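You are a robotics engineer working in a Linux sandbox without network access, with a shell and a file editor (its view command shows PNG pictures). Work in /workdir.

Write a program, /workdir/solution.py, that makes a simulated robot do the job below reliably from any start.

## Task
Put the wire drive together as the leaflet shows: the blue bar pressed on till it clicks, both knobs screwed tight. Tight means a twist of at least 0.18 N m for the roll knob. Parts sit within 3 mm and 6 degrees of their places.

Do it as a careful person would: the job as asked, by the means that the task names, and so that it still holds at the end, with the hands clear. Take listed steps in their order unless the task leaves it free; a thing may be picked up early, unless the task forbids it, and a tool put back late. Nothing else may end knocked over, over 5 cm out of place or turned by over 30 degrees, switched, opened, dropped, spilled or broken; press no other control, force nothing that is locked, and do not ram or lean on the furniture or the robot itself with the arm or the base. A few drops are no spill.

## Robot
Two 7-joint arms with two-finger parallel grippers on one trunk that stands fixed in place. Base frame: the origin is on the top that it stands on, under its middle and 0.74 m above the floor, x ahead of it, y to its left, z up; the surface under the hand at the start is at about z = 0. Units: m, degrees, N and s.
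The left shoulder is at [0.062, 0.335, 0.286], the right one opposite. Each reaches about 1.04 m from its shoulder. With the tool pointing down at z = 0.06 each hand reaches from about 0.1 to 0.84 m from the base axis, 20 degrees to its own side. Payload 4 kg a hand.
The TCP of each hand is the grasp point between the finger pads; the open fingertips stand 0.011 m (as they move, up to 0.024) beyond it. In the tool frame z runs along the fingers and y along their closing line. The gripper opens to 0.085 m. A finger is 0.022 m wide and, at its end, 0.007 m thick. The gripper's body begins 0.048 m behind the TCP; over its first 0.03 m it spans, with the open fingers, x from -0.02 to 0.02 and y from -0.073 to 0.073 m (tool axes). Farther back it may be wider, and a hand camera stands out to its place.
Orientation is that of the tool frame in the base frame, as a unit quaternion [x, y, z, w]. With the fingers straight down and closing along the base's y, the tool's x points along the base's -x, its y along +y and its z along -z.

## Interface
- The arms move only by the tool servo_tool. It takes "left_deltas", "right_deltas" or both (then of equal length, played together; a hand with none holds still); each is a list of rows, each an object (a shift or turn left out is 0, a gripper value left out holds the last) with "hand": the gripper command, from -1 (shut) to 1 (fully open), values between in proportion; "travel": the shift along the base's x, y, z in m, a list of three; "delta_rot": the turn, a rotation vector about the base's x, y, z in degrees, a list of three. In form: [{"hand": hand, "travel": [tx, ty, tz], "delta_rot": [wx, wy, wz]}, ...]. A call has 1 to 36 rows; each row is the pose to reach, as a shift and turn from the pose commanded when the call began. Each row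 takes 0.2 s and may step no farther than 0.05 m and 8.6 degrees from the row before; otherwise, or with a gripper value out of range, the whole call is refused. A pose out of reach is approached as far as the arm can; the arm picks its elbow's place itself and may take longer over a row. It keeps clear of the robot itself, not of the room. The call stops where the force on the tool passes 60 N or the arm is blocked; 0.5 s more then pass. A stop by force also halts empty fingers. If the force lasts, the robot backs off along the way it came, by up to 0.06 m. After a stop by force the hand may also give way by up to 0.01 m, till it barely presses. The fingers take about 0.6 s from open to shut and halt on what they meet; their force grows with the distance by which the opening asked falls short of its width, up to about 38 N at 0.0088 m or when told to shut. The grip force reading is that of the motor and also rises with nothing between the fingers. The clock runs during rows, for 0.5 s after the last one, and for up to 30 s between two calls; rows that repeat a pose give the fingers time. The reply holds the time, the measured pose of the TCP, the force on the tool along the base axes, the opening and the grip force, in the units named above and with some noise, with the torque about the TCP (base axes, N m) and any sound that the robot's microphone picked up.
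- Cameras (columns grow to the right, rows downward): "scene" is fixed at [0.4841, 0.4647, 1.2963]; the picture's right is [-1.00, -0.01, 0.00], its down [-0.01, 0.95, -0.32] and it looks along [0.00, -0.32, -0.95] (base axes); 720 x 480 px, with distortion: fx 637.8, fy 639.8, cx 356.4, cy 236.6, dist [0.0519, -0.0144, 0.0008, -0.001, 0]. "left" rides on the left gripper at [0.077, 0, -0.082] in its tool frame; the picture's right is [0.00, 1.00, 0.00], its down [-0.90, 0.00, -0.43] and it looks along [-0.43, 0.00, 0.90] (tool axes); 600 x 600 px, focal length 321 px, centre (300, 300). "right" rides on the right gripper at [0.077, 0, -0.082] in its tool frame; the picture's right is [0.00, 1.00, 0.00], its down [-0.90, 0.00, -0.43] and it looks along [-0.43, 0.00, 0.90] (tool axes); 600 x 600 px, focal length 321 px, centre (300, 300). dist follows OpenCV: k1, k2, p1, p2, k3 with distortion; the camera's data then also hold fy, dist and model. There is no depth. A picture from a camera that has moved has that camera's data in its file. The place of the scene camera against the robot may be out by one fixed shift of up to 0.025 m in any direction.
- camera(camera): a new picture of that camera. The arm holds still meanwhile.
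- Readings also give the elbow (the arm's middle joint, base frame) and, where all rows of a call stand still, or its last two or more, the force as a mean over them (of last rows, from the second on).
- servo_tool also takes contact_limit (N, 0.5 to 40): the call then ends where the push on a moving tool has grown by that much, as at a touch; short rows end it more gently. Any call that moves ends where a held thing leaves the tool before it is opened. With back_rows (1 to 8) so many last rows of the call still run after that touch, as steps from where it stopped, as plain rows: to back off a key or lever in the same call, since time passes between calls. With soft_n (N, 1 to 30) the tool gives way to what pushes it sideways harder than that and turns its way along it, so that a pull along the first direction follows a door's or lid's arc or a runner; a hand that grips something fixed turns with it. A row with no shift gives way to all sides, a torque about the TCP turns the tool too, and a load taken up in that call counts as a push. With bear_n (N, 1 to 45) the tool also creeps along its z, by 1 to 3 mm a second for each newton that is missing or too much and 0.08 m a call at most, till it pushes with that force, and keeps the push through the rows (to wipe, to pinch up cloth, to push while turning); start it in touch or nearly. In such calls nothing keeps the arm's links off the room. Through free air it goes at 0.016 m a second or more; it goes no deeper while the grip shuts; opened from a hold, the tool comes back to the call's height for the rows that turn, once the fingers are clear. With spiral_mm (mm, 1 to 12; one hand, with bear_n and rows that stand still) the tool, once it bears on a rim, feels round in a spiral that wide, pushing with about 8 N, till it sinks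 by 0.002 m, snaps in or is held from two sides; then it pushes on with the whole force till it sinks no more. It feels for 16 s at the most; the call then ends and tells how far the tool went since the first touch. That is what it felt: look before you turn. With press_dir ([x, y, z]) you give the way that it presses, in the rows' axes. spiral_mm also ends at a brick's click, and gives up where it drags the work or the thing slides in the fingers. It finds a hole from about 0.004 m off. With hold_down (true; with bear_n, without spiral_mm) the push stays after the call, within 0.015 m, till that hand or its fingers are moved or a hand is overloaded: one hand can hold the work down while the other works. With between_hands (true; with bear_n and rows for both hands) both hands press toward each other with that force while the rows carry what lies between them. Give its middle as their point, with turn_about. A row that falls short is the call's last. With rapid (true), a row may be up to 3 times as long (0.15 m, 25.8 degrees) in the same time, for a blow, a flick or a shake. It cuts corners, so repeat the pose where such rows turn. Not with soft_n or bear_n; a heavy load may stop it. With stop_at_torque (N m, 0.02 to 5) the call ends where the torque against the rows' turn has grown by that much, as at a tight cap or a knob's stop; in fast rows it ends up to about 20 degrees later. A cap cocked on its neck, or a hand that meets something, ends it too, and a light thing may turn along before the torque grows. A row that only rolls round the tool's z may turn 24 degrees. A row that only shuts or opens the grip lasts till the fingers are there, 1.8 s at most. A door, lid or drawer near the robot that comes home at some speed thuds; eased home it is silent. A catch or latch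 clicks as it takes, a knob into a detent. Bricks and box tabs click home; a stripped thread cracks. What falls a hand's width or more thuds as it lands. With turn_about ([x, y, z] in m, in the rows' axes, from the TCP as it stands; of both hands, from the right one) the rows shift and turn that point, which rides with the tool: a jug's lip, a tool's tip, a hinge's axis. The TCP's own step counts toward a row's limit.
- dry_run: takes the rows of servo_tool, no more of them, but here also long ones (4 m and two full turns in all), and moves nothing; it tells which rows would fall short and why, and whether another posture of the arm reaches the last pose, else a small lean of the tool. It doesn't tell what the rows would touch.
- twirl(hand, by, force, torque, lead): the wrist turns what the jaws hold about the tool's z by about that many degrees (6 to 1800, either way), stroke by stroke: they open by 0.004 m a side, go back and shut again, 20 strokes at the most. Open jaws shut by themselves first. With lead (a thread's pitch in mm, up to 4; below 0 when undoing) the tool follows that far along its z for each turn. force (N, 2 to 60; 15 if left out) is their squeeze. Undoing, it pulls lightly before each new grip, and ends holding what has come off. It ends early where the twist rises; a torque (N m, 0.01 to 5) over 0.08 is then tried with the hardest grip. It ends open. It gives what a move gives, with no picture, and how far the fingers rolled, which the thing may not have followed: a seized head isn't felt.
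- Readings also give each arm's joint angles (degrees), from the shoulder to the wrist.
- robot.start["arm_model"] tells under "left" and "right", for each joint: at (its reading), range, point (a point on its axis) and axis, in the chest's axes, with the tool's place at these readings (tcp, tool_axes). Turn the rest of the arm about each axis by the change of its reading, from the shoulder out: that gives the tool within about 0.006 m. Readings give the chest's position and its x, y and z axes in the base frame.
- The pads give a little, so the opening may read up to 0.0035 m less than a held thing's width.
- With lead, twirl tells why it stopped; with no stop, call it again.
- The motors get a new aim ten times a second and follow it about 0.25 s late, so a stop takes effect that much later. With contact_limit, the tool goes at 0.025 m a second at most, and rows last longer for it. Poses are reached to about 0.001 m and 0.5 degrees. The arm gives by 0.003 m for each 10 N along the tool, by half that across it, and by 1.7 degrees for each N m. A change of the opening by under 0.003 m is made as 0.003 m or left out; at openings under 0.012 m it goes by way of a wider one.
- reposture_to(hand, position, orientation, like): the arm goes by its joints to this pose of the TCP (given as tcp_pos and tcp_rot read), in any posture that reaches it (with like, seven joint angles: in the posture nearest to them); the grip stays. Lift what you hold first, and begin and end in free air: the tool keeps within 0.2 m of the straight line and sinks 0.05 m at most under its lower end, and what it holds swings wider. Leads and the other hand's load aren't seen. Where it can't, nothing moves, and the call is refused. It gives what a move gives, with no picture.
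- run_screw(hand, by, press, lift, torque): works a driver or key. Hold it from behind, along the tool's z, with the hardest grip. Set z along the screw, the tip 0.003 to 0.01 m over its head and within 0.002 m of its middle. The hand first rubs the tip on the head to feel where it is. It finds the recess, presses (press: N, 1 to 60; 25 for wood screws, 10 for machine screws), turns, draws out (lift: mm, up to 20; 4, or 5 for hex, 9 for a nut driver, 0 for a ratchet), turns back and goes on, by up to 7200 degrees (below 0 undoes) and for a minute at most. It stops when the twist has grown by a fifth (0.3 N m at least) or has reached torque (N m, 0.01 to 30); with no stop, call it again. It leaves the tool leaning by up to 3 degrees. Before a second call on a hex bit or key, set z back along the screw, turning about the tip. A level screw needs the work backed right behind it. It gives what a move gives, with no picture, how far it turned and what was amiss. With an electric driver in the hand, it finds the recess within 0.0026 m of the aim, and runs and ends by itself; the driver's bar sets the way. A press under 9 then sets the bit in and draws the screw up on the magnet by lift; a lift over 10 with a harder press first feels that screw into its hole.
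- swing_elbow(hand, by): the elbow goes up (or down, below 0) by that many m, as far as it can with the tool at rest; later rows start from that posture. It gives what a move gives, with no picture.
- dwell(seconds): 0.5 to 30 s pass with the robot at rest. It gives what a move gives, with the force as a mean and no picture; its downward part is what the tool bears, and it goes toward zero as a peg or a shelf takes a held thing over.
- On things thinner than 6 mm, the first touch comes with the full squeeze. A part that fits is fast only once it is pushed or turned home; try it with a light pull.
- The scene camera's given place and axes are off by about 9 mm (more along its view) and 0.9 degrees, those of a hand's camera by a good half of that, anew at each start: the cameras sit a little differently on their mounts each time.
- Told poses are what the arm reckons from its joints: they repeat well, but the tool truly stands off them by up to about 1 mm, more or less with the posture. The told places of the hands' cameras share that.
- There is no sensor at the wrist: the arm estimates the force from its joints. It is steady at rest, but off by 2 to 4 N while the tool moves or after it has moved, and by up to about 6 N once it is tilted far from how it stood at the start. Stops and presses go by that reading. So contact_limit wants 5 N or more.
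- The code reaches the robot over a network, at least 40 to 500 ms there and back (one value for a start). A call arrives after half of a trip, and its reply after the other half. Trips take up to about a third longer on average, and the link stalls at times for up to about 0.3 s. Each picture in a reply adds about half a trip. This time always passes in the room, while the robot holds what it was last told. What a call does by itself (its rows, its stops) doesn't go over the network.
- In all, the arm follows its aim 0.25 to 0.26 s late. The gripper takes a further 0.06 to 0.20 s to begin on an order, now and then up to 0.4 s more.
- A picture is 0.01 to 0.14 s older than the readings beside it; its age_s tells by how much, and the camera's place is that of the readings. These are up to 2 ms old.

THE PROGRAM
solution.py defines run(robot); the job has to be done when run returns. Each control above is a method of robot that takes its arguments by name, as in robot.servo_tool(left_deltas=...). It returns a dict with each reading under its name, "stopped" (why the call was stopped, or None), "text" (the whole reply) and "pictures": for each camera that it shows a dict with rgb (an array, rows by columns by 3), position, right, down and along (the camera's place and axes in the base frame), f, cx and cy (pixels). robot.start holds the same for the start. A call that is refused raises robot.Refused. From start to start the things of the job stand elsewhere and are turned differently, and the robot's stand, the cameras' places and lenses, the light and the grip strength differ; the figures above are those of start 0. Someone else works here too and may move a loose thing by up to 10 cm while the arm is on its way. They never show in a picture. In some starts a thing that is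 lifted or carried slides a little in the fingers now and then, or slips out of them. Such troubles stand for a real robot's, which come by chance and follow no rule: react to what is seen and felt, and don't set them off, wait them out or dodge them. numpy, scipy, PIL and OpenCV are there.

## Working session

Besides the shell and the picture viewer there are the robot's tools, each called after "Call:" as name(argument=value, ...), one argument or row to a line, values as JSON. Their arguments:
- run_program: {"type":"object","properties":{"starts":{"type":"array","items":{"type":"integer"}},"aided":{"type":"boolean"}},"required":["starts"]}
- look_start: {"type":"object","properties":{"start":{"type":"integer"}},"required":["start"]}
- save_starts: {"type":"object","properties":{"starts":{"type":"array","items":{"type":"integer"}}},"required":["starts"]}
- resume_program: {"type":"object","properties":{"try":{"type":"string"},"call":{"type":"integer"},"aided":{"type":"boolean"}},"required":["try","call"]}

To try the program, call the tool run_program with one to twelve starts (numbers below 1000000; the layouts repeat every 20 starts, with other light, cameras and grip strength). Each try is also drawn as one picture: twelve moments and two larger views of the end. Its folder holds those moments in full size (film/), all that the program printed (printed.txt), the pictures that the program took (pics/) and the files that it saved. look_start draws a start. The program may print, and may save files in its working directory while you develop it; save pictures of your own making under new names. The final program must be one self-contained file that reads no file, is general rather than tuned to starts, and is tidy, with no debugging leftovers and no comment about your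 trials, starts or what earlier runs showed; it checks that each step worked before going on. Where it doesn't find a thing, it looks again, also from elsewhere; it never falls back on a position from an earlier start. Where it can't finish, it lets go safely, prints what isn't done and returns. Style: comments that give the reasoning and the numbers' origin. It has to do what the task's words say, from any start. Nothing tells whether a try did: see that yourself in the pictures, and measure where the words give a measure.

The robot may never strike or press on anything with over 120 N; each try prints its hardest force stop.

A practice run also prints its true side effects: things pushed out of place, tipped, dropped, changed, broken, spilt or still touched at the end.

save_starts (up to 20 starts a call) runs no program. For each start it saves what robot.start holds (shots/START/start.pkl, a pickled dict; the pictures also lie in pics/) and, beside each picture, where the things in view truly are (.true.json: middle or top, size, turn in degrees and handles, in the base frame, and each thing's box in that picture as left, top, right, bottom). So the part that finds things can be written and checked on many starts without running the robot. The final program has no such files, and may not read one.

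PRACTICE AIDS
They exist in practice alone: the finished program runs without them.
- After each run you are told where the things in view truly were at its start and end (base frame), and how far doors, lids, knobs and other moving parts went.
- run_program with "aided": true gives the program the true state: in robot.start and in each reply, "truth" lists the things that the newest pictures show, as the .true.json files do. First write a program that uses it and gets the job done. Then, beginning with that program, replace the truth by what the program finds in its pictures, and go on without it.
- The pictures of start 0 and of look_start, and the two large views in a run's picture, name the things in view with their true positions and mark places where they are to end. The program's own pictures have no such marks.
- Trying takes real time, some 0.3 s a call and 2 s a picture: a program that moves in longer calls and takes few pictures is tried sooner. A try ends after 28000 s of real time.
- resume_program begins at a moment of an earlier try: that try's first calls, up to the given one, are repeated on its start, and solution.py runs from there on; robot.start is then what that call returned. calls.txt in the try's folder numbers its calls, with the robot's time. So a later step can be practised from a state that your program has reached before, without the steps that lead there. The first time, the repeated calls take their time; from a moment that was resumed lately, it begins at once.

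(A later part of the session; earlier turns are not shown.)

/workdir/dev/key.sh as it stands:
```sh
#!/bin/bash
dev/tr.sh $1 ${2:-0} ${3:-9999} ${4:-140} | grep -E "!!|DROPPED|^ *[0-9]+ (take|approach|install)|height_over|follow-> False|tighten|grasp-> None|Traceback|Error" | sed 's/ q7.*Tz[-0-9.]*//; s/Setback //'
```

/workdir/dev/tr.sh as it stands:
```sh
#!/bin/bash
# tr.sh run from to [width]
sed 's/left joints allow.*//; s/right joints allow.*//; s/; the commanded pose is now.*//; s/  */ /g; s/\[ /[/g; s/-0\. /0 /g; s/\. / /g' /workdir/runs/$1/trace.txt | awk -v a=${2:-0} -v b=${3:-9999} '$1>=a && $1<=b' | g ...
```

```bash
cd /workdir && dev/key.sh 021_start125 0 200 150 | cut -c1-160 | head -50; echo; dev/key.sh 021_start121 0 330 150 | cut -c1-160 | head -60
```

```text
 33 install wire guide P[261.5 -49.5 71 0 0 135.1] 
 33 approach <wire guide P[318.4 62.8 13 0 0 173.2] d0.8> 
 37 take <wire guide P[319.5 62.9 13 0 0 173 ] d1.5> G(T[319.5 62.9 33 0 0 173 ] w12+10 direct) 
 43 DROPPED T[261.5 -49.8 125.7 0.1 -0.4 -44.7]
 43 !! the wire guide slipped out
 47 height_over-> 1.31  
 47 install drive roll P[224 -39 67 0 0 135.1] 
 47 approach <drive roll P[233.1 147.5 6 0 0 42.8] d0.7> 
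 51 take <drive roll P[234 147.7 6 0 0 41.7] d1.4> G(T[236.7 144.7 27.1 0 0 -48.3] w36+10 direct) 
 57 DROPPED T[195.3 -44.8 115.2 0 0.2 -115.4]
 57 !! the drive roll slipped out
 61 height_over-> None  
 74 approach <drive roll P[173.8 -50.9 6 0 0 13.7] d0.7> 
 81 take <drive roll P[173.9 -50.5 6 0 0 14 ] d1.5> G(T[173.9 -50.5 26.6 0 0 -146 ] w36+5 stage) 
 87 follow-> False t186 T[249.5 150.2 37.6 0.1 0 -149.9] stopped in row 14 (right hand): the force on the tool ch
 90 approach <drive roll P[250.5 152.3 6 0 0 1 ] d1.4> 
 93 take <drive roll P[250.6 151.9 6 0 0 1.3] d1.5> G(T[246.6 151.8 27.1 0 0 -178.7] w36+10 direct) 
 98 follow-> False t203 T[166 28.1 107.8 0.4 -0.1 -164.9] stopped in row 9 (right hand): the held thing left the 
 98 !! the drive roll slipped out
101 approach <drive roll P[197 77 6 0 0 10.6] d1.4> 
105 take <drive roll P[197.4 76.8 6 0 0 10 ] d1.5> G(T[198.1 72.8 27.1 0 0 -80 ] w36+10 direct) 
116 height_over-> 0.68  
116 install drive roll P[272.1 -87.1 67 0 0 135.1] 
116 approach <drive roll P[416 -179.3 6 0 0 -25.9] d1.0> 
120 take <drive roll P[415.7 -179.9 6 0 0 -25.2] d1.4> G(T[414 -183.5 27.1 0 0 -115.2] w36+10 direct) 
126 DROPPED T[269.2 -89.3 120.1 0 -0.3 -134.1]
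126 !! the drive roll slipped out
130 height_over-> None  
143 approach <drive roll T[274 -101 76 54.7 6.4 45.9] d3.7> 
146 take <drive roll T[274 -101 76 54.7 6.4 45.9] d3.7> G(T[268.7 -101.4 94.2 -24.5 -22.9 -76.3] w36+10 stage) 
155 approach <drive roll P[250.4 149 18 -116.7 20.1 116.7] d1.4> 
170 take <drive roll P[250 149.2 18 -116.7 20 116.7] d1.4> G(T[228.7 156.7 26.6 -16.7 -47.1 160.5] w36+10 stage) 
171 follow-> False t329 T[223.6 158.4 31.8 -16.8 -47.3 160.3] 
172 !! the fingers missed the drive roll
175 approach <drive roll P[250.4 149.1 18 -116.6 20.2 116.6] d1.4> 
187 take <drive roll P[250.5 149.2 18 -116.7 20.1 116.7] d1.4> G(T[229.1 156.8 26.6 -16.7 -47.1 160.5] w36+10 stage) 
188 follow-> False t345 T[222.6 158.8 32.8 -16.8 -47.2 160.7] 
189 !! the fingers missed the drive roll
192 approach <drive roll P[250.5 149.4 18 -116.6 20.1 116.6] d1.4> 

 34 install wire guide P[529.9 51.5 71 0 0 -0.2] 
 34 approach <wire guide P[790.2 -7.7 13 0 0 88.3] d0.7> 
 40 take <wire guide P[791.6 -6.6 13 0 0 86.4] d1.5> G(T[777.3 -5.7 29 -0.9 -15 176.4] w18+10 stage) 
 46 follow-> False t101 T[235.2 -148.4 29.4 -2.7 -14.4 169.8] stopped in row 17 (left hand): the force on the too
 49 approach <wire guide P[249.5 -150 13 0 0 80.4] d1.5> 
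 56 take <wire guide P[249.8 -150.1 13 0 0 79.3] d1.5> G(T[249.8 -150.1 33 0 0 79.3] w12+10 direct) 
 62 DROPPED T[530.7 51.3 125.1 -0.2 0 179.8]
 62 !! the wire guide slipped out
 66 height_over-> 8.36  
 72 height_over-> 5.90  
 77 follow-> False t154 T[529.7 51.4 141.3 0.2 -0.2 179.8] 
 78 height_over-> 8.93  
 91 approach <wire guide P[513.8 28.7 65.7 -8.2 -138.5 110.5] d3.7> 
 94 take <wire guide P[513.8 28.7 65.7 -8.2 -138.5 110.5] d3.7> G(T[513.3 23.2 90 12.8 -1.2 -5.6] w26+10 stage) 
103 approach <wire guide P[250.2 -150.4 5.9 -64.6 -76.1 76.1] d1.5> 
109 take <wire guide P[250.2 -150.3 5.9 -64.7 -76 76 ] d1.5> G(T[235.2 -152.7 27.7 7.1 -44.4 9.1] w18+10 stage) 
118 approach <wire guide P[250.8 -149.1 13 0 0 99.5] d1.4> 
125 take <wire guide P[250.7 -149.1 13 0 0 99.9] d1.5> G(T[250.7 -149.1 33 0 0 99.9] w12+10 direct) 
136 height_over-> 0.28  
136 install drive roll P[564 70.5 67 0 0 -0.2] 
136 approach <drive roll P[692 -51.3 6 0 0 16.8] d0.9> 
140 take <drive roll P[692.6 -51.9 6 0 0 17.5] d1.5> G(T[689.3 -51.7 28.6 -0.7 -15 177.5] w36+10 stage) 
149 approach <drive roll P[278.5 -72.7 6 0 0 15.9] d1.4> 
152 take <drive roll P[278.3 -73.3 6 0 0 15.5] d1.4> G(T[274.5 -74.4 27.1 0 0 -164.5] w36+10 direct) 
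158 DROPPED T[541.5 89.7 116.8 0.1 -0.1 109.6]
158 !! the drive roll slipped out
162 height_over-> None  
175 approach <drive roll T[533.2 94.7 64 0.7 2.1 116.1] d3.8> 
178 take <drive roll T[533.2 94.7 64 0.7 2.1 116.1] d3.8> G(T[532.8 106 86.9 -30 -1.4 -83.3] w36+10 stage) 
182 !! the fingers missed the drive roll
197 approach <drive roll P[524 81.2 63.7 2.1 -0.3 74.4] d3.7> 
199 take <drive roll P[524 81.2 63.7 2.1 -0.3 74.4] d3.7> G(T[525.3 89.1 88.2 0.1 1.1 84.5] w36+10 stage) 
208 approach <drive roll P[375.6 -0.1 6 0 0 -10.4] d1.5> 
211 take <drive roll P[375.6 -0.4 6 0 0 -10.2] d1.5> G(T[376.3 3.6 27.1 0 0 79.8] w36+10 direct) 
222 height_over-> 0.84  
222 install drive roll P[496 70.7 67 0 0 -0.2] 
222 approach <drive roll P[249.7 -150.2 6 0 0 0.5] d1.4> 
226 take <drive roll P[250.2 -150.9 6 0 0 0.1] d1.5> G(T[250.2 -146.9 27.1 0 0 90.1] w36+10 direct) 
232 DROPPED T[496.1 74.6 119 0 0.3 89 ]
232 !! the drive roll slipped out
236 height_over-> None  
249 approach <drive roll P[422.1 14.6 6 0 0 -34.6] d1.1> 
253 take <drive roll P[423.2 14.8 6 0 0 -34.9] d1.5> G(T[420.4 12 27.1 0 0 45.1] w36+10 direct) 
265 height_over-> 1.56  
271 follow-> False t587 T[495.9 70.6 131.7 0.1 0.1 -99.7] 
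272 height_over-> 1.83  
278 height_over-> 1.64  
290 approach <drive roll P[495.6 70.4 66.7 -0.1 1.6 0.5] d3.8> 
293 take <drive roll P[495.6 70.4 66.7 -0.1 1.6 0.5] d3.8> G(T[496.3 75.4 91.3 0 1.6 90.5] w36+10 stage) 
299 follow-> False t648 T[249.9 -144.3 30.5 0.7 0.4 90.3] stopped in row 17 (left hand): the force on the tool ch
302 approach <drive roll P[249.7 -149.7 6 0 0 0.7] d1.5> 
305 take <drive roll P[249.7 -149.6 6 0 0 0 ] d1.5> G(T[249.7 -145.6 27.1 0 0 90 ] w36+10 direct) 
316 height_over-> 0.65  
316 install pressure roll P[563.9 35.9 67 0 0 -0.2] 
316 approach <pressure roll P[484.4 154.2 6 0 0 0 ] d1.1> 
319 take <pressure roll P[484.9 154 6 0 0 0.1] d1.4> G(T[484.9 149 27.5 0 0 90.1] w30+10 direct) 
325 DROPPED T[564.2 30.6 119.9 -0.1 0.1 90.2]
325 !! the pressure roll slipped out
329 height_over-> None  
```

```bash
cd /workdir && cat build.sh && wc -l src/* && cat src/a_geometry.py src/b_vision.py
```

```text
#!/bin/bash
# build.sh final | build.sh [flag=value,...]
cd /workdir
if [ "$1" = final ]; then cat src/[a-z]_*.py > solution.py
else (cat src/[a-z]_*.py; sed "s/DEVFLAGS/$1/" dev/tail.py) > solution.py; fi
python3 -c "import ast;ast.parse(open('solution.py').read())" && wc -l solution.py
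  373 src/a_geometry.py
  521 src/b_vision.py
  142 src/c_arm.py
  297 src/d_plan.py
  432 src/e_job.py
 1765 total
"""Put the wire drive together as its leaflet shows.

Both hand cameras survey the table for the leaflet and the drive's housing. The hand on the
leaflet's open side then does the work and the other one is parked. Its camera is calibrated
on the housing, and every part is measured on the table, again in the fingers, and once more
in its place. Parts that lie too far out, too close to something, or on their side are first
stood on a free spot.

Lengths are in mm and angles in degrees; only the calls to the robot use metres. A pose is a
4 x 4 matrix. Sizes of things and of the hand were measured in hand-camera pictures.
"""
import contextlib
import functools
import itertools
from collections import namedtuple

import cv2
import numpy as np
from numpy.linalg import inv, norm
from scipy.optimize import least_squares
from scipy.spatial.transform import Rotation

UP = np.array([0.0, 0.0, 1.0])
FULLY_OPEN = 85.0  # the gripper


class Setback(Exception):
    """One attempt failed; the step may be tried again."""


class Unfinished(Exception):
    """The job cannot be finished."""


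# ---------------------------------------------------------------------------- geometry

def shift(x=0.0, y=0.0, z=0.0):
    pose = np.eye(4)
    pose[:3, 3] = x, y, z
    return pose


def turn(x=0.0, y=0.0, z=0.0):
    """The turn given by a rotation vector."""
    pose = np.eye(4)
    pose[:3, :3] = Rotation.from_rotvec([x, y, z], degrees=True).as_matrix()
    return pose


def nudge(values):
    return shift(*values[:3]) @ turn(*values[3:6])


def turn_of(pose):
    return Rotation.from_matrix(pose[:3, :3]).as_rotvec(degrees=True)


def yaw_of(pose):
    return np.degrees(np.arctan2(pose[1, 0], pose[0, 0]))


def apply(pose, points):
    return points @ pose[:3, :3].T + pose[:3, 3]


def unit(vector):
    return vector / np.maximum(norm(vector, axis=-1, keepdims=True), 1e-9)


def angle_between(a, b):
    return np.degrees(np.arctan2(norm(np.cross(a, b)), a @ b))


def apart(a, b):
    """Distance between the origins of two poses."""
    return norm(a[:3, 3] - b[:3, 3])


def circle(count):
    angles = np.linspace(0, 2 * np.pi, count, endpoint=False)
    return np.c_[np.cos(angles), np.sin(angles), np.zeros(count)]


class Solid:
    """A box, or a drum round its own z axis."""

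    def __init__(self, pose, half, is_round=False):
        self.pose, self.half, self.is_round = pose, np.array(half, float), is_round

    def moved(self, pose):
        return Solid(pose @ self.pose, self.half, self.is_round)

    def grown(self, margin):
        return Solid(self.pose, self.half + margin, self.is_round)

    def local(self, points):
        return (points - self.pose[:3, 3]) @ self.pose[:3, :3]

    def distance(self, points):
        """Distance of points from the surface, negative inside."""
        local = self.local(points)
        over = np.abs(local) - self.half
        if self.is_round:
            over = np.c_[np.hypot(local[:, 0], local[:, 1]) - self.half[0], over[:, 2]]
        return norm(np.maximum(over, 0), axis=1) + np.minimum(over.max(1), 0)

    def hides(self, points, eye):
        """Which lines of sight from the eye to the points pass through the solid."""
        start = self.local(eye)
        way = self.local(points) - start + 1e-9
        low, high = (-self.half - start) / way, (self.half - start) / way
        enter, leave = np.minimum(low, high), np.maximum(low, high)
        if self.is_round:
            square = (way[:, :2] ** 2).sum(1)
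            middle = -(way[:, :2] @ start[:2]) / square
            outside = (start[:2] @ start[:2] - self.half[0] ** 2) / square
            chord = np.sqrt(np.maximum(middle ** 2 - outside, 0))
            enter[:, :2], leave[:, :2] = (middle - chord)[:, None], (middle + chord)[:, None]
        enter, leave = enter.max(1), leave.min(1)
        return (enter < leave) & (enter < 1) & (leave > 0)

    def corners(self):
        if self.is_round:
            signs = np.vstack([circle(24) + UP, circle(24) - UP])
        else:
            signs = np.array(list(itertools.product((-1, 1), repeat=3)))
        return apply(self.pose, signs * self.half)

    def skin(self, step):
        """Points on the surface, no more than about `step` apart."""
        ticks = [np.linspace(-1, 1, int(np.ceil(2 * half / step)) + 1) for half in self.half]
        grid = np.stack(np.meshgrid(*ticks), -1).reshape(-1, 3)
        grid = grid[np.abs(grid).max(1) == 1]
        if self.is_round:
            grid[:, :2] = unit(grid[:, :2]) * np.abs(grid[:, :2]).max(1, keepdims=True)
        return apply(self.pose, grid * self.half)

    def rims(self):
        """Points along the edges, the edges' directions and the two faces' normals (own axes)."""
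        if self.is_round:
            out = np.tile(circle(int(3 * self.half[0]) + 8), (2, 1))
            ends = np.repeat([UP, -UP], len(out) // 2, axis=0)
            return (out + ends) * self.half, np.cross(UP, out), out, ends
        rows = []
        for axis, one, two in itertools.product(range(3), (-1, 1), (-1, 1)):
            along, first, second = np.roll(np.eye(3), -axis, axis=0) * [[1], [one], [two]]
            for share in np.linspace(-0.8, 0.8, int(min(self.half[axis], 20)) + 1):
                rows.append([(share * along + first + second) * self.half, along, first, second])
        return np.array(rows).transpose(1, 0, 2)

    def edges(self, eye, creases):
        """Points and directions of the outline, and of the creases between two seen faces."""
        eye = self.local(eye)
        points, along, first, second = self.rims()
        sight = unit(eye - points)
        one, two = (first * sight).sum(1), (second * sight).sum(1)
        # A face seen nearly edge-on puts its crease too close to the outline to tell apart.
        shown = (one * two < 0) | (creases & (np.minimum(one, two) > 0.2))
        points, along = points[shown], along[shown]
        if self.is_round and np.hypot(*eye[:2]) > 2 * self.half[0] and self.half[2] > 3:
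            share = self.half[0] / np.hypot(*eye[:2])
            toward = unit(eye * [1, 1, 0])
            for side, level in itertools.product((-1, 1), (-0.6, 0, 0.6)):
                out = share * toward + side * np.sqrt(1 - share ** 2) * np.cross(UP, toward)
                points = np.vstack([points, (out + level * UP) * self.half])
                along = np.vstack([along, UP])
        return apply(self.pose, points), along @ self.pose[:3, :3].T

    def mouths(self):
        """Points and directions of the two rims, for a solid that stands for a hole."""
        points, along, _, _ = self.rims()
        level = along[:, 2] == 0
        return apply(self.pose, points[level]), along[level] @ self.pose[:3, :3].T


def box(x0, x1, y0, y1, z0, z1):
    low, high = np.minimum([x0, y0, z0], [x1, y1, z1]), np.maximum([x0, y0, z0], [x1, y1, z1])
    return Solid(shift(*(low + high) / 2), (high - low) / 2)


def block(length, width, z0, z1, x=0.0, y=0.0):
    return box(x - length / 2, x + length / 2, y - width / 2, y + width / 2, z0, z1)


def drum(radius, z0, z1, x=0.0, y=0.0):
    return Solid(shift(x, y, (z0 + z1) / 2), (radius, radius, (z1 - z0) / 2), True)


def rod(radius, start, end):
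    way = np.subtract(end, start)
    axis = unit(np.cross(UP, way)) * angle_between(UP, way)
    pose = shift(*np.add(start, end) / 2) @ turn(*axis)
    return Solid(pose, (radius, radius, norm(way) / 2), True)


def placed(solids, pose, margin=0.0):
    return [solid.moved(pose).grown(margin) for solid in solids]


def hidden_by(solids, points, eye):
    hidden = np.zeros(len(points), bool)
    for solid in solids:
        hidden |= solid.hides(points, eye)
    return hidden


# ---------------------------------------------------------------------------- the things

class Shape:
    """Solids, the holes through them, and which of them show as edges in a picture."""

    def __init__(self, solids, holes=(), traced=None):
        self.solids, self.holes, self.traced = solids, holes, traced

    def edges(self, eye):
        pieces = [solid.edges(eye, creases=not self.traced) for solid in self.traced or self.solids]
        pieces += [hole.mouths() for hole in self.holes]
        points, along = (np.vstack(column) for column in zip(*pieces))
        shown = ~hidden_by([solid.grown(-0.3) for solid in self.solids], points, eye)
        return points[shown], along[shown]


# The housing's frame: origin on the table under the guide's socket, x along the wire, y away
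# from the motor. Its place is measured on the four black collars and the socket's mouth.
SHAFTS, PINS = [(34, 19.1), (-34, 19.1)], [(34, -15.5), (-34, -15.5)]
PIN_TOP = 80.5
COLLARS = ([drum(11.9, 58, 61, *at) for at in SHAFTS] + [drum(8.9, 58, 61, *at) for at in PINS])
HOUSING = Shape(
    [box(-76, 76, -44, 47, 48, 58), box(-64, 64, -42, 40, 0, 48), block(172, 22, 0, 5),
     rod(21, (-25, -125, 28), (-25, -40, 28)), block(25, 18.5, 58, 62.2), *COLLARS]
    + [solid for at in SHAFTS for solid in (block(12.6, 12.6, 61, 71, *at), drum(4, 71, PIN_TOP, *at))]
    + [solid for at in PINS for solid in (drum(5.6, 61, 73.5, *at), drum(3.4, 73.5, PIN_TOP, *at))]
    + [solid for side in (-1, 1) for solid in (block(14, 14, 58, 73, 69 * side),
                                               rod(3, (52 * side, 0, 67), (85 * side, 0, 67)))],
    holes=[block(19.2, 13.1, 58, 62.2)], traced=COLLARS)

# The leaflet is an A3 board, 265 high, that leans back by 30 degrees on a foot. Its frame:
# origin in the middle of the board's lower edge, x along that edge, y to the back.
LEAFLET_LENGTH, LEAFLET_LEAN = 420, 30


def leaflet_solids(pose, length):
    """Board and foot, grown by the 8 mm to which their place is known."""
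    return placed([box(-length / 2, length / 2, 0, 6, 0, 306).moved(turn(x=-LEAFLET_LEAN)),
                   box(-length / 2, length / 2, 0, 195, 0, 4)], pose, 8)


# The board's face, and the frame that is printed 8 mm inside its edge.
BOARD = Shape(placed([block(LEAFLET_LENGTH - 2 * inset, 0.1, inset, 306 - inset) for inset in (0, 8)],
                     turn(x=-LEAFLET_LEAN)))

# The robot's own post with its clamp and pole, and the feet of the arms.
STAND = [drum(52, 0, 72), box(-75, 66, -33, 33, 70, 97), drum(45, 97, 400, -55),
         drum(50, 0, 300, 60, 335), drum(50, 0, 300, 60, -335)]


# A line along which the pads can close squarely, a part's width there, and where each pad can touch it.
Pinch = namedtuple('Pinch', 'line width faces')


class Kind(Shape):
    """A kind of part. Its frame has its origin in the middle of the part, z up.

    The solids and holes are given from its underside, and as pictures show them: chamfers
    set their edges in a little. `period` is the turn after which it looks and fits the same,
    0 if it is round. `topples` are the other ways in which it can lie. Of its `seats` on the
    housing it first meets something `entry` higher up, and drops by itself to `drop` above.
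    To put it there the fingertips hold it `tips` above its underside, at one of the `offsets`
    from its middle; to right it, the pads close on a point `waist` above its underside.
    """

    def __init__(self, name, height, solids, holes, period, topples, seats, entry, drop,
                 tips, offsets, waist):
        centred = shift(z=-height / 2)
        super().__init__(placed(solids, centred), placed(holes, centred))
        self.name, self.height, self.period = name, height, period
        self.seats = [shift(x, y, z + height / 2) for x, y, z in seats]
        self.entry, self.drop = entry, drop
        self.tips, self.offsets, self.waist = tips - height / 2, offsets, waist - height / 2
        self.is_round = solids[0].is_round
        self.skin = np.vstack([solid.skin(4) for solid in self.solids])
        # Points 3.5 mm under the surface, which surely show the part's colour and lie in nothing else.
        core = np.vstack([solid.grown(-3.5).skin(12) for solid in self.solids if solid.half.min() > 3.5])
        self.core = core[np.min([np.ones(len(core))] + [hole.distance(core) for hole in self.holes], 0) > 0]
        self.corners = np.vstack([solid.corners() for solid in self.solids])
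        self.corners[:, 2] *= height / np.ptp(self.corners[:, 2])
        self.rests = [self.resting(pose) for pose in [np.eye(4), *topples]]
        # A round part on its side may also be rolled by any angle.
        self.lyings = np.array([rest @ turn(z=spin) for rest in self.rests
                                for spin in range(0, 360, 10 if self.is_round and abs(rest[2, 2]) < 0.9 else 360)])
        lines = np.vstack([circle(36 if self.is_round else 4), UP, -UP])
        skin = np.vstack([solid.skin(1) for solid in self.solids])
        self.pinches = [Pinch(line, np.ptp(self.corners @ line),
                              [skin[along > along.max() - 0.1] for along in (skin @ line, skin @ -line)])
                        for line in lines if np.ptp(self.corners @ line) < FULLY_OPEN]

    def resting(self, pose):
        """The same pose, raised or lowered till the part touches the table."""
        return shift(z=-apply(pose, self.corners)[:, 2].min()) @ pose

    def quarter_turns(self, pose):
        """How often the hand must turn the part about a level closing line to right it.

        The bar is too long to be pinched by its ends, so from its side it goes on end first.
        """
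        if pose[2, 2] > 0.9:
            return 0
        return 2 if pose[2, 2] < -0.9 or self is BAR and abs(pose[2, 1]) > 0.9 else 1


ANY_FACE = [turn(x=90), turn(x=-90), turn(y=90), turn(y=-90), turn(x=180)]
GUIDE = Kind('wire guide', 26, [block(17.7, 11.8, 0.1, 25.9)], [], 180, ANY_FACE,
             [(0, 0, 58)], entry=4.2, drop=0, tips=9, offsets=[0], waist=19)
DRIVE = Kind('drive roll', 12, [drum(18, 0.1, 11.9)], [block(13.9, 13.9, 0.1, 11.9)], 90, [turn(y=90)],
             [(*at, 61) for at in SHAFTS], entry=10, drop=0, tips=3.5, offsets=[0, -4, 4], waist=19)
PRESSURE = Kind('pressure roll', 12, [drum(15, 0.45, 11.55)], [drum(6.2, 0.45, 11.55)], 0, [turn(y=90)],
                [(*at, 61) for at in PINS], entry=12.5, drop=0, tips=3.5, offsets=[0, -5, 5], waist=19)
BAR = Kind('keeper bar', 15.5, [block(92, 15.9, 0.3, 12.7), block(43.3, 7.9, 12.7, 15.1)],
           [drum(4, 0.3, 12.7, x) for x in (-34, 34)], 180, ANY_FACE,
           [(0, -15.5, 74)], entry=6.5, drop=2.5, tips=3, offsets=[0, -22, 22], waist=19)
KNOB = Kind('roll knob', 31, [drum(11.3, 0.5, 3.3), drum(7.7, 3.3, 16.9), drum(13.5, 16.9, 30.5)], [], 0,
            [turn(y=86), turn(y=-86), turn(y=180)],
< truncated lines 336-631 >
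...ndow) - sums * sums / used.sum()
            likeness = cv2.filter2D(grey, -1, pattern) / np.sqrt(np.abs(scatter) + 100 * used.sum())
            # Uncalibrated cameras disagree by up to 10 mm.
            total = total + cv2.blur(cv2.dilate(np.maximum(likeness * seen, 0) ** 4, None), (5, 5))
        scores.append(total)
    scores, poses = np.array(scores), []
    for _ in range(3):
        index, row, column = np.unravel_index(scores.argmax(), scores.shape)
        poses.append(shift(xs[row, column], ys[row, column]) @ turn(z=yaws[index]))
        scores[:, np.hypot(xs - xs[row, column], ys - ys[row, column]) < 60] = 0
    return poses


def housing_in(view, guess):
    """The housing's pose as one close picture shows it, starting up to 20 mm and 8 degrees off."""
    steps = np.arange(-20, 21, 2.0)
    pose = best_pose([view], HOUSING, [shift(x, y) @ guess @ turn(z=yaw) for yaw in range(-8, 9, 2)
                                     for x in steps for y in steps])
    return fit_pose([view], HOUSING, pose, (5, 5, 8, 0, 0, 3))


def calibrate(views, sightings):
    """The camera's true seat on the hand and the housing's pose, from several sightings.

    The housing stands on the table, at z = 0. The camera's told place is off by some
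    millimetres and half a degree.
    """
    def in_camera(values, view):
        return inv(view.told @ nudge(values)) @ shift(*values[6:8]) @ rough @ turn(z=values[8])

    rough = shift(*sightings[0][:2, 3]) @ turn(z=yaw_of(sightings[0]))
    spread, values = np.array([8, 8, 8, 1, 1, 1, 20, 20, 5.0]), None
    seen = [inv(view.pose) @ pose for view, pose in zip(views, sightings)]
    for reach in (2.0, 2.5, 1.75):
        matches = [match_edges(view, HOUSING, pose, [], reach) for view, pose in zip(views, seen)]
        values = adjust(matches, in_camera, spread, values)
        seen = [in_camera(values, view) for view in views]
    supports = [support(match, pose) for match, pose in zip(matches, seen)]
    return nudge(values), shift(*values[6:8]) @ rough @ turn(z=values[8]), supports


class Tints:
    """A picture's colours against the table's, which takes out the light's cast and shadows.

    In logarithms of colour ratios the grey and black parts are 0.2 bluer than the beige
    table, brass is 0.5 or more less blue, and the red and blue parts stand out further still.
    """

    def __init__(self, view, fixtures):
        rows, columns = view.rgb.shape[:2]
        coarse = np.stack(np.meshgrid(np.arange(0.5, columns, 2), np.arange(0.5, rows, 2)), -1)
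        ground = view.on_level(coarse.reshape(-1, 2), 0)
        free = (norm(ground, axis=1) < 1100) & ~hidden_by(fixtures + view.hand(2.5), ground, view.eye)
        self.free = np.kron(free.reshape(coarse.shape[:2]), np.ones((2, 2))) > 0
        red, green, blue = np.log(cv2.GaussianBlur(view.rgb, (0, 0), 0.7) + 8).transpose(2, 0, 1)
        channels = [(red + green + blue) / 3, red - green, blue - (red + green) / 2]
        # Floor and walls are bluer than the table, so its tint is found in the yellower pixels.
        usual = np.percentile(channels[2][self.free], 25) if self.free.any() else 0
        plain = (self.free & (np.abs(channels[2] - usual) < 0.09)).astype(np.float32)
        weight = cv2.blur(plain, (121, 121)) + 1e-3
        self.light, self.red, self.blue = (
            channel - (cv2.blur(channel * plain, (121, 121))
                       + 1e-3 * (channel * plain).sum() / max(plain.sum(), 1)) / weight
            for channel in channels)
        self.table = self.free & (np.abs(self.blue) < 0.09) & (np.abs(self.red) < 0.15) & (self.light > -1)

    def of(self, kind):
        """The pixels that may belong to such a part."""
        grey = (self.blue > 0.09) & (self.blue < 0.5) & (self.red < 0.3)
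        brass = (self.blue < -0.25) & (self.red < 0.45)
        glint = (self.light > 0.2) & ~self.table
        return {GUIDE: self.red > 0.45, BAR: self.blue > 0.55, DRIVE: brass | glint,
                KNOB: (grey & (self.light < -0.3)) | (self.light < -1), PRESSURE: grey | glint}[kind]


def best_silhouette(view, kind, rest, middle, votes):
    """Of the poses near a point that rest in one way, the one whose silhouette gathers most votes.

    Votes and silhouettes are cast on the point's level, where a shift hardly changes their shape.
    """
    def cast(points):
        rays = points - view.eye
        return view.eye + rays * (middle[2] - view.eye[2]) / np.minimum(rays[:, 2:], -1)

    cell, radius = 1 / view.detail_at(middle), norm(kind.corners, axis=1).max()
    ticks = np.arange(-2.5 * radius - 4, 2.5 * radius + 4, cell)
    level = middle + np.stack([*np.meshgrid(ticks, ticks), np.zeros((len(ticks),) * 2)], -1)
    pixels = view.project(level)
    votes = view.sample(pixels, votes) * view.inside(pixels)
    start = view.on_level(view.project(middle[None]), rest[2, 3])[0]
    period = 1 if kind.is_round and abs(rest[2, 2]) > 0.9 else 180
    best = (0, None)
    for yaw in range(0, period, 4 if kind is BAR else 10):
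        pose = shift(*start[:2]) @ turn(z=yaw) @ rest
        stamp = filled([(cast(solid.corners()) - level[0, 0])[:, :2] / cell
                        for solid in placed(kind.solids, pose)], votes.shape)
        left, top, width, height = cv2.boundingRect(stamp)
        if width:
            stamp = stamp[top:top + height, left:left + width].astype(np.float32)
            _, gain, _, at = cv2.minMaxLoc(cv2.matchTemplate(votes, stamp, cv2.TM_CCORR))
            if gain > best[0]:
                moved = np.subtract(at, (left, top)) * cell * (view.eye - start)[2] / (view.eye - middle)[2]
                best = (gain, shift(*moved) @ pose)
    return best


def squared_up(view, kind, pose):
    """The pose, a drive roll's being turned to fit its square hole.

    Seen from straight above, all level edges in that hole run along its sides.
    """
    if kind is not DRIVE or abs(pose[2, 2]) < 0.7:
        return pose
    xs, ys = np.meshgrid(*[np.arange(-13, 13.1, 0.5)] * 2)
    top = view.sample(view.project(apply(pose, np.stack([xs, ys, np.full_like(xs, kind.height / 2)], -1))))
    slopes = cv2.Sobel(top, -1, 1, 0, ksize=5) + 1j * cv2.Sobel(top, -1, 0, 1, ksize=5)
    slopes = slopes[np.hypot(xs, ys) < 12]
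    return pose @ turn(z=np.angle((np.abs(slopes) * np.exp(4j * np.angle(slopes))).sum(), deg=True) / 4)


def in_sight(view, part, others):
    """The share of a part that lies inside the picture with nothing before it."""
    points = apply(part.pose, part.kind.corners)
    return np.mean(view.inside(view.project(points), 4) & ~hidden_by(others + view.hand(1), points, view.eye))


def bush_shown(view, tints, pose):
    """How much less red a guide is where this pose has its bush than at its other end."""
    bush = BUSH * [np.sign(apply(inv(pose), view.eye)[0]), 1, 1]
    ring = 2 * circle(8)[:, ::-1]
    here, there = view.sample(view.project(apply(pose, np.array([bush + ring, bush * [1, 1, -1] + ring]))), tints.red)
    return np.mean(there - here)


def resting_part(view, tints, kind, middle, votes, others):
    """A part as it lies on the table: upright, unless the picture clearly shows otherwise."""
    detail = view.detail_at(middle)
    options = [best_silhouette(view, kind, rest, middle, votes)
               for rest in (kind.rests if detail > 0.6 else kind.rests[:1])]
    most, fits = max(gain for gain, _ in options), [(-np.inf, None)]
    for gain, pose in options:
        if gain > 0.8 * most:
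            pose = best_pose([view], kind, [shift(x, y) @ pose for x in range(-4, 5) for y in range(-4, 5)], others)
            pose, borne_out = fit_pose([view], kind, squared_up(view, kind, pose), (2, 2, 0, 0, 0, 6), others)
            part = Part(kind, pose)
            shown = in_sight(view, part, others)
            part.trust = borne_out * min(detail, 1.5) * shown ** 2
            part.dbg = (borne_out, detail, shown)
            if borne_out > 0.55 and shown > (0.4 if part.is_upright() else 0.7):
                bush = bush_shown(view, tints, pose) if kind is GUIDE else 0
                fits.append((borne_out + gain / most + 0.1 * part.is_upright() + 0.5 * bush, part))
    return max(fits, key=lambda fit: fit[0])[1]


def spot_parts(view, tints, fixtures):
    """The loose parts that a picture shows on the table; of two readings of one, the better."""
    readings = []
    for kind in KINDS:
        mask = cv2.morphologyEx((tints.of(kind) & tints.free).astype(np.uint8), cv2.MORPH_OPEN, np.ones((2, 2)))
        for contour in cv2.findContours(mask, cv2.RETR_EXTERNAL, cv2.CHAIN_APPROX_NONE)[0]:
            blob = cv2.drawContours(np.zeros_like(mask), [contour], 0, 1, cv2.FILLED) > 0
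            for _ in range(2):  # two of a kind may touch
                part = part_in_blob(view, tints, kind, blob, fixtures)
                if part is None:
                    break
                blob &= view.silhouette(part.solids(1.5)) == 0
                readings.append(part)
    parts = []
    for part in sorted(readings, key=lambda part: -part.trust):
        if not any(part.overlaps(other) for other in parts):
            parts.append(part)
    return parts


def part_in_blob(view, tints, kind, blob, others):
    """The part whose silhouette fills a blob and has table round it, or None."""
    if blob.sum() < 25:
        return None
    middle = view.on_level(np.argwhere(blob).mean(0)[None, ::-1], kind.height / 2)[0]
    detail = view.detail_at(middle)
    footprint = np.prod(np.ptp(kind.corners, axis=0)[:2]) * detail ** 2
    is_grazing = unit(view.eye - middle)[2] < 0.35
    if detail < 0.4 or is_grazing or not 0.25 * footprint < blob.sum() < 6 * footprint:
        return None
    against = tints.table & ~blob
    # A black flank mirrors the table and looks like a deep shadow, so such pixels have no vote.
    votes = blob - against * np.clip(2 * tints.light + 1.6, 0, 1)
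    part = resting_part(view, tints, kind, middle, votes, others)
    if part is None:
        return None
    body = (view.silhouette(part.solids()) > 0) & tints.free
    ring = (view.silhouette(part.solids(9)) > view.silhouette(part.solids(3))) & tints.free
    if (body & blob).sum() <= 0.4 * body.sum() or (ring & against).sum() <= 0.6 * ring.sum():
        return None
    darker = np.median(tints.light[body & blob]) - np.median(tints.light[ring & against])
    if kind is KNOB and darker > -0.3 or kind is PRESSURE and darker < -0.55:
        return None
    return part


class Clues:
    """What one picture says about very many poses of a part at once."""

    def __init__(self, view, kind, fixtures):
        self.view, self.core = view, kind.core.astype(np.float32)
        self.tint = cv2.GaussianBlur(Tints(view, fixtures).of(kind).astype(np.float32), (0, 0), 2)
        soft = cv2.GaussianBlur(view.rgb, (0, 0), 1.0)
        # Squaring doubles a slope's angle, so that it does not matter which side is the lighter.
        squares = (((cv2.Sobel(soft, -1, 1, 0) + 1j * cv2.Sobel(soft, -1, 0, 1)) / 8) ** 2).sum(2)
        squares /= np.abs(squares) + FAINT_EDGE ** 2
        self.edges = np.dstack([squares.real, squares.imag]).astype(np.float32)
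        rims = np.hstack([[apply(solid.pose, solid.rims()[0]), *solid.rims()[1:]] for solid in kind.solids])
        self.rims = rims[:, ::len(rims[0]) // 48].astype(np.float32)

    def scores(self, poses, blur):
        """How well each pose's rims run along edges, and its core has the part's colour."""
        view, poses = self.view, (inv(self.view.pose) @ poses).astype(np.float32)
        axes, origins = poses[:, :3, :3].transpose(0, 2, 1), poses[:, None, :3, 3]
        points, along, first, second = self.rims
        sights = -origins @ poses[:, :3, :3] - points
        shown = ((sights * first).sum(2) > 0) | ((sights * second).sum(2) > 0)
        points, along = points @ axes + origins, along @ axes
        dx, dy = np.moveaxis(along[..., :2] - points[..., :2] * along[..., 2:] / points[..., 2:], 2, 0)
        edges = view.sample(view.pixels(points), cv2.GaussianBlur(self.edges, (0, 0), blur))
        agreement = (edges[..., 0] * (dy * dy - dx * dx) - edges[..., 1] * 2 * dx * dy) / (dx * dx + dy * dy + 1e-3)
        tinted = view.sample(view.pixels(self.core @ axes + origins), self.tint)
        return (agreement * shown).mean(1) + 0.3 * tinted.mean(1)


def varied(poses, shifts, turns):
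    poses = poses.copy()
    poses[:, :3, :3] = turns.as_matrix() @ poses[:, :3, :3]
    poses[:, :3, 3] += shifts
    return poses


def perched_part(views, kind, housing, known, fixtures):
    """A part that lies anyhow on or against the housing, or None.

    Random poses close to the known solids are scored, and the best of them are varied ever less.
    """
    random, clues = np.random.default_rng(0), [Clues(view, kind, fixtures) for view in views]
    radius, cell, corner = norm(kind.corners, axis=1).max(), 3, np.array([-150, -170, -6])
    grid = corner + cell * np.moveaxis(np.indices((100, 94, 48)), 0, -1)
    spots = apply(housing, grid.reshape(-1, 3))
    room = functools.reduce(np.minimum, (solid.distance(spots) for solid in known))
    is_free = ((room > 0) & (spots[:, 2] > 0)).reshape(grid.shape[:3])
    tinted = np.mean([clue.view.sample(clue.view.project(spots.reshape(len(grid), -1, 3)), clue.tint)
                      for clue in clues], axis=0)
    spots = spots[(room < min(radius, 25)) & (spots[:, 2] > 4) & (tinted.ravel() > 0.45)]

    def possible(poses):
        cores = (inv(housing) @ poses)[:, :3] @ np.c_[kind.core, np.ones(len(kind.core))].T
        cells = np.round((cores - corner[:, None]) / cell).astype(int).swapaxes(0, 1)
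        return poses[is_free.ravel()[np.ravel_multi_index(cells, is_free.shape, mode='clip')].all(1)]

    def ranked(poses, blur):
        scores = [sum(clue.scores(poses[first:first + 5000], blur) for clue in clues)
                  for first in range(0, len(poses), 5000)]
        return poses[np.argsort(-np.concatenate([[], *scores]))]

    count = min(100 * len(spots), 200000)
    seeds = ranked(possible(varied(np.tile(np.eye(4), (count, 1, 1)), random.choice(spots, count),
                                   Rotation.random(count, random))), 3.0) if count else []
    for _ in range(4):
        poses = seeds[:500]
        if not len(poses):
            break
        for spread in np.geomspace(3, 0.5, 8):
            shifts, turns = random.normal(0, spread, (2, 12 * len(poses), 3))
            children = varied(np.repeat(poses, 12, axis=0), shifts, Rotation.from_rotvec(turns / radius))
            poses = ranked(np.vstack([poses, possible(children)]), max(spread, 1))[:500]
        pose, borne_out = fit_pose(views, kind, squared_up(views[0], kind, poses[0]), (2, 2, 2, 6, 6, 6), known)
        if borne_out > 0.62 and len(possible(pose[None])):
            return Part(kind, pose, borne_out * len(views), is_perched=True)
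        seeds = seeds[norm(seeds[:, :3, 3] - pose[:3, 3], axis=1) > 20]
    return None
```

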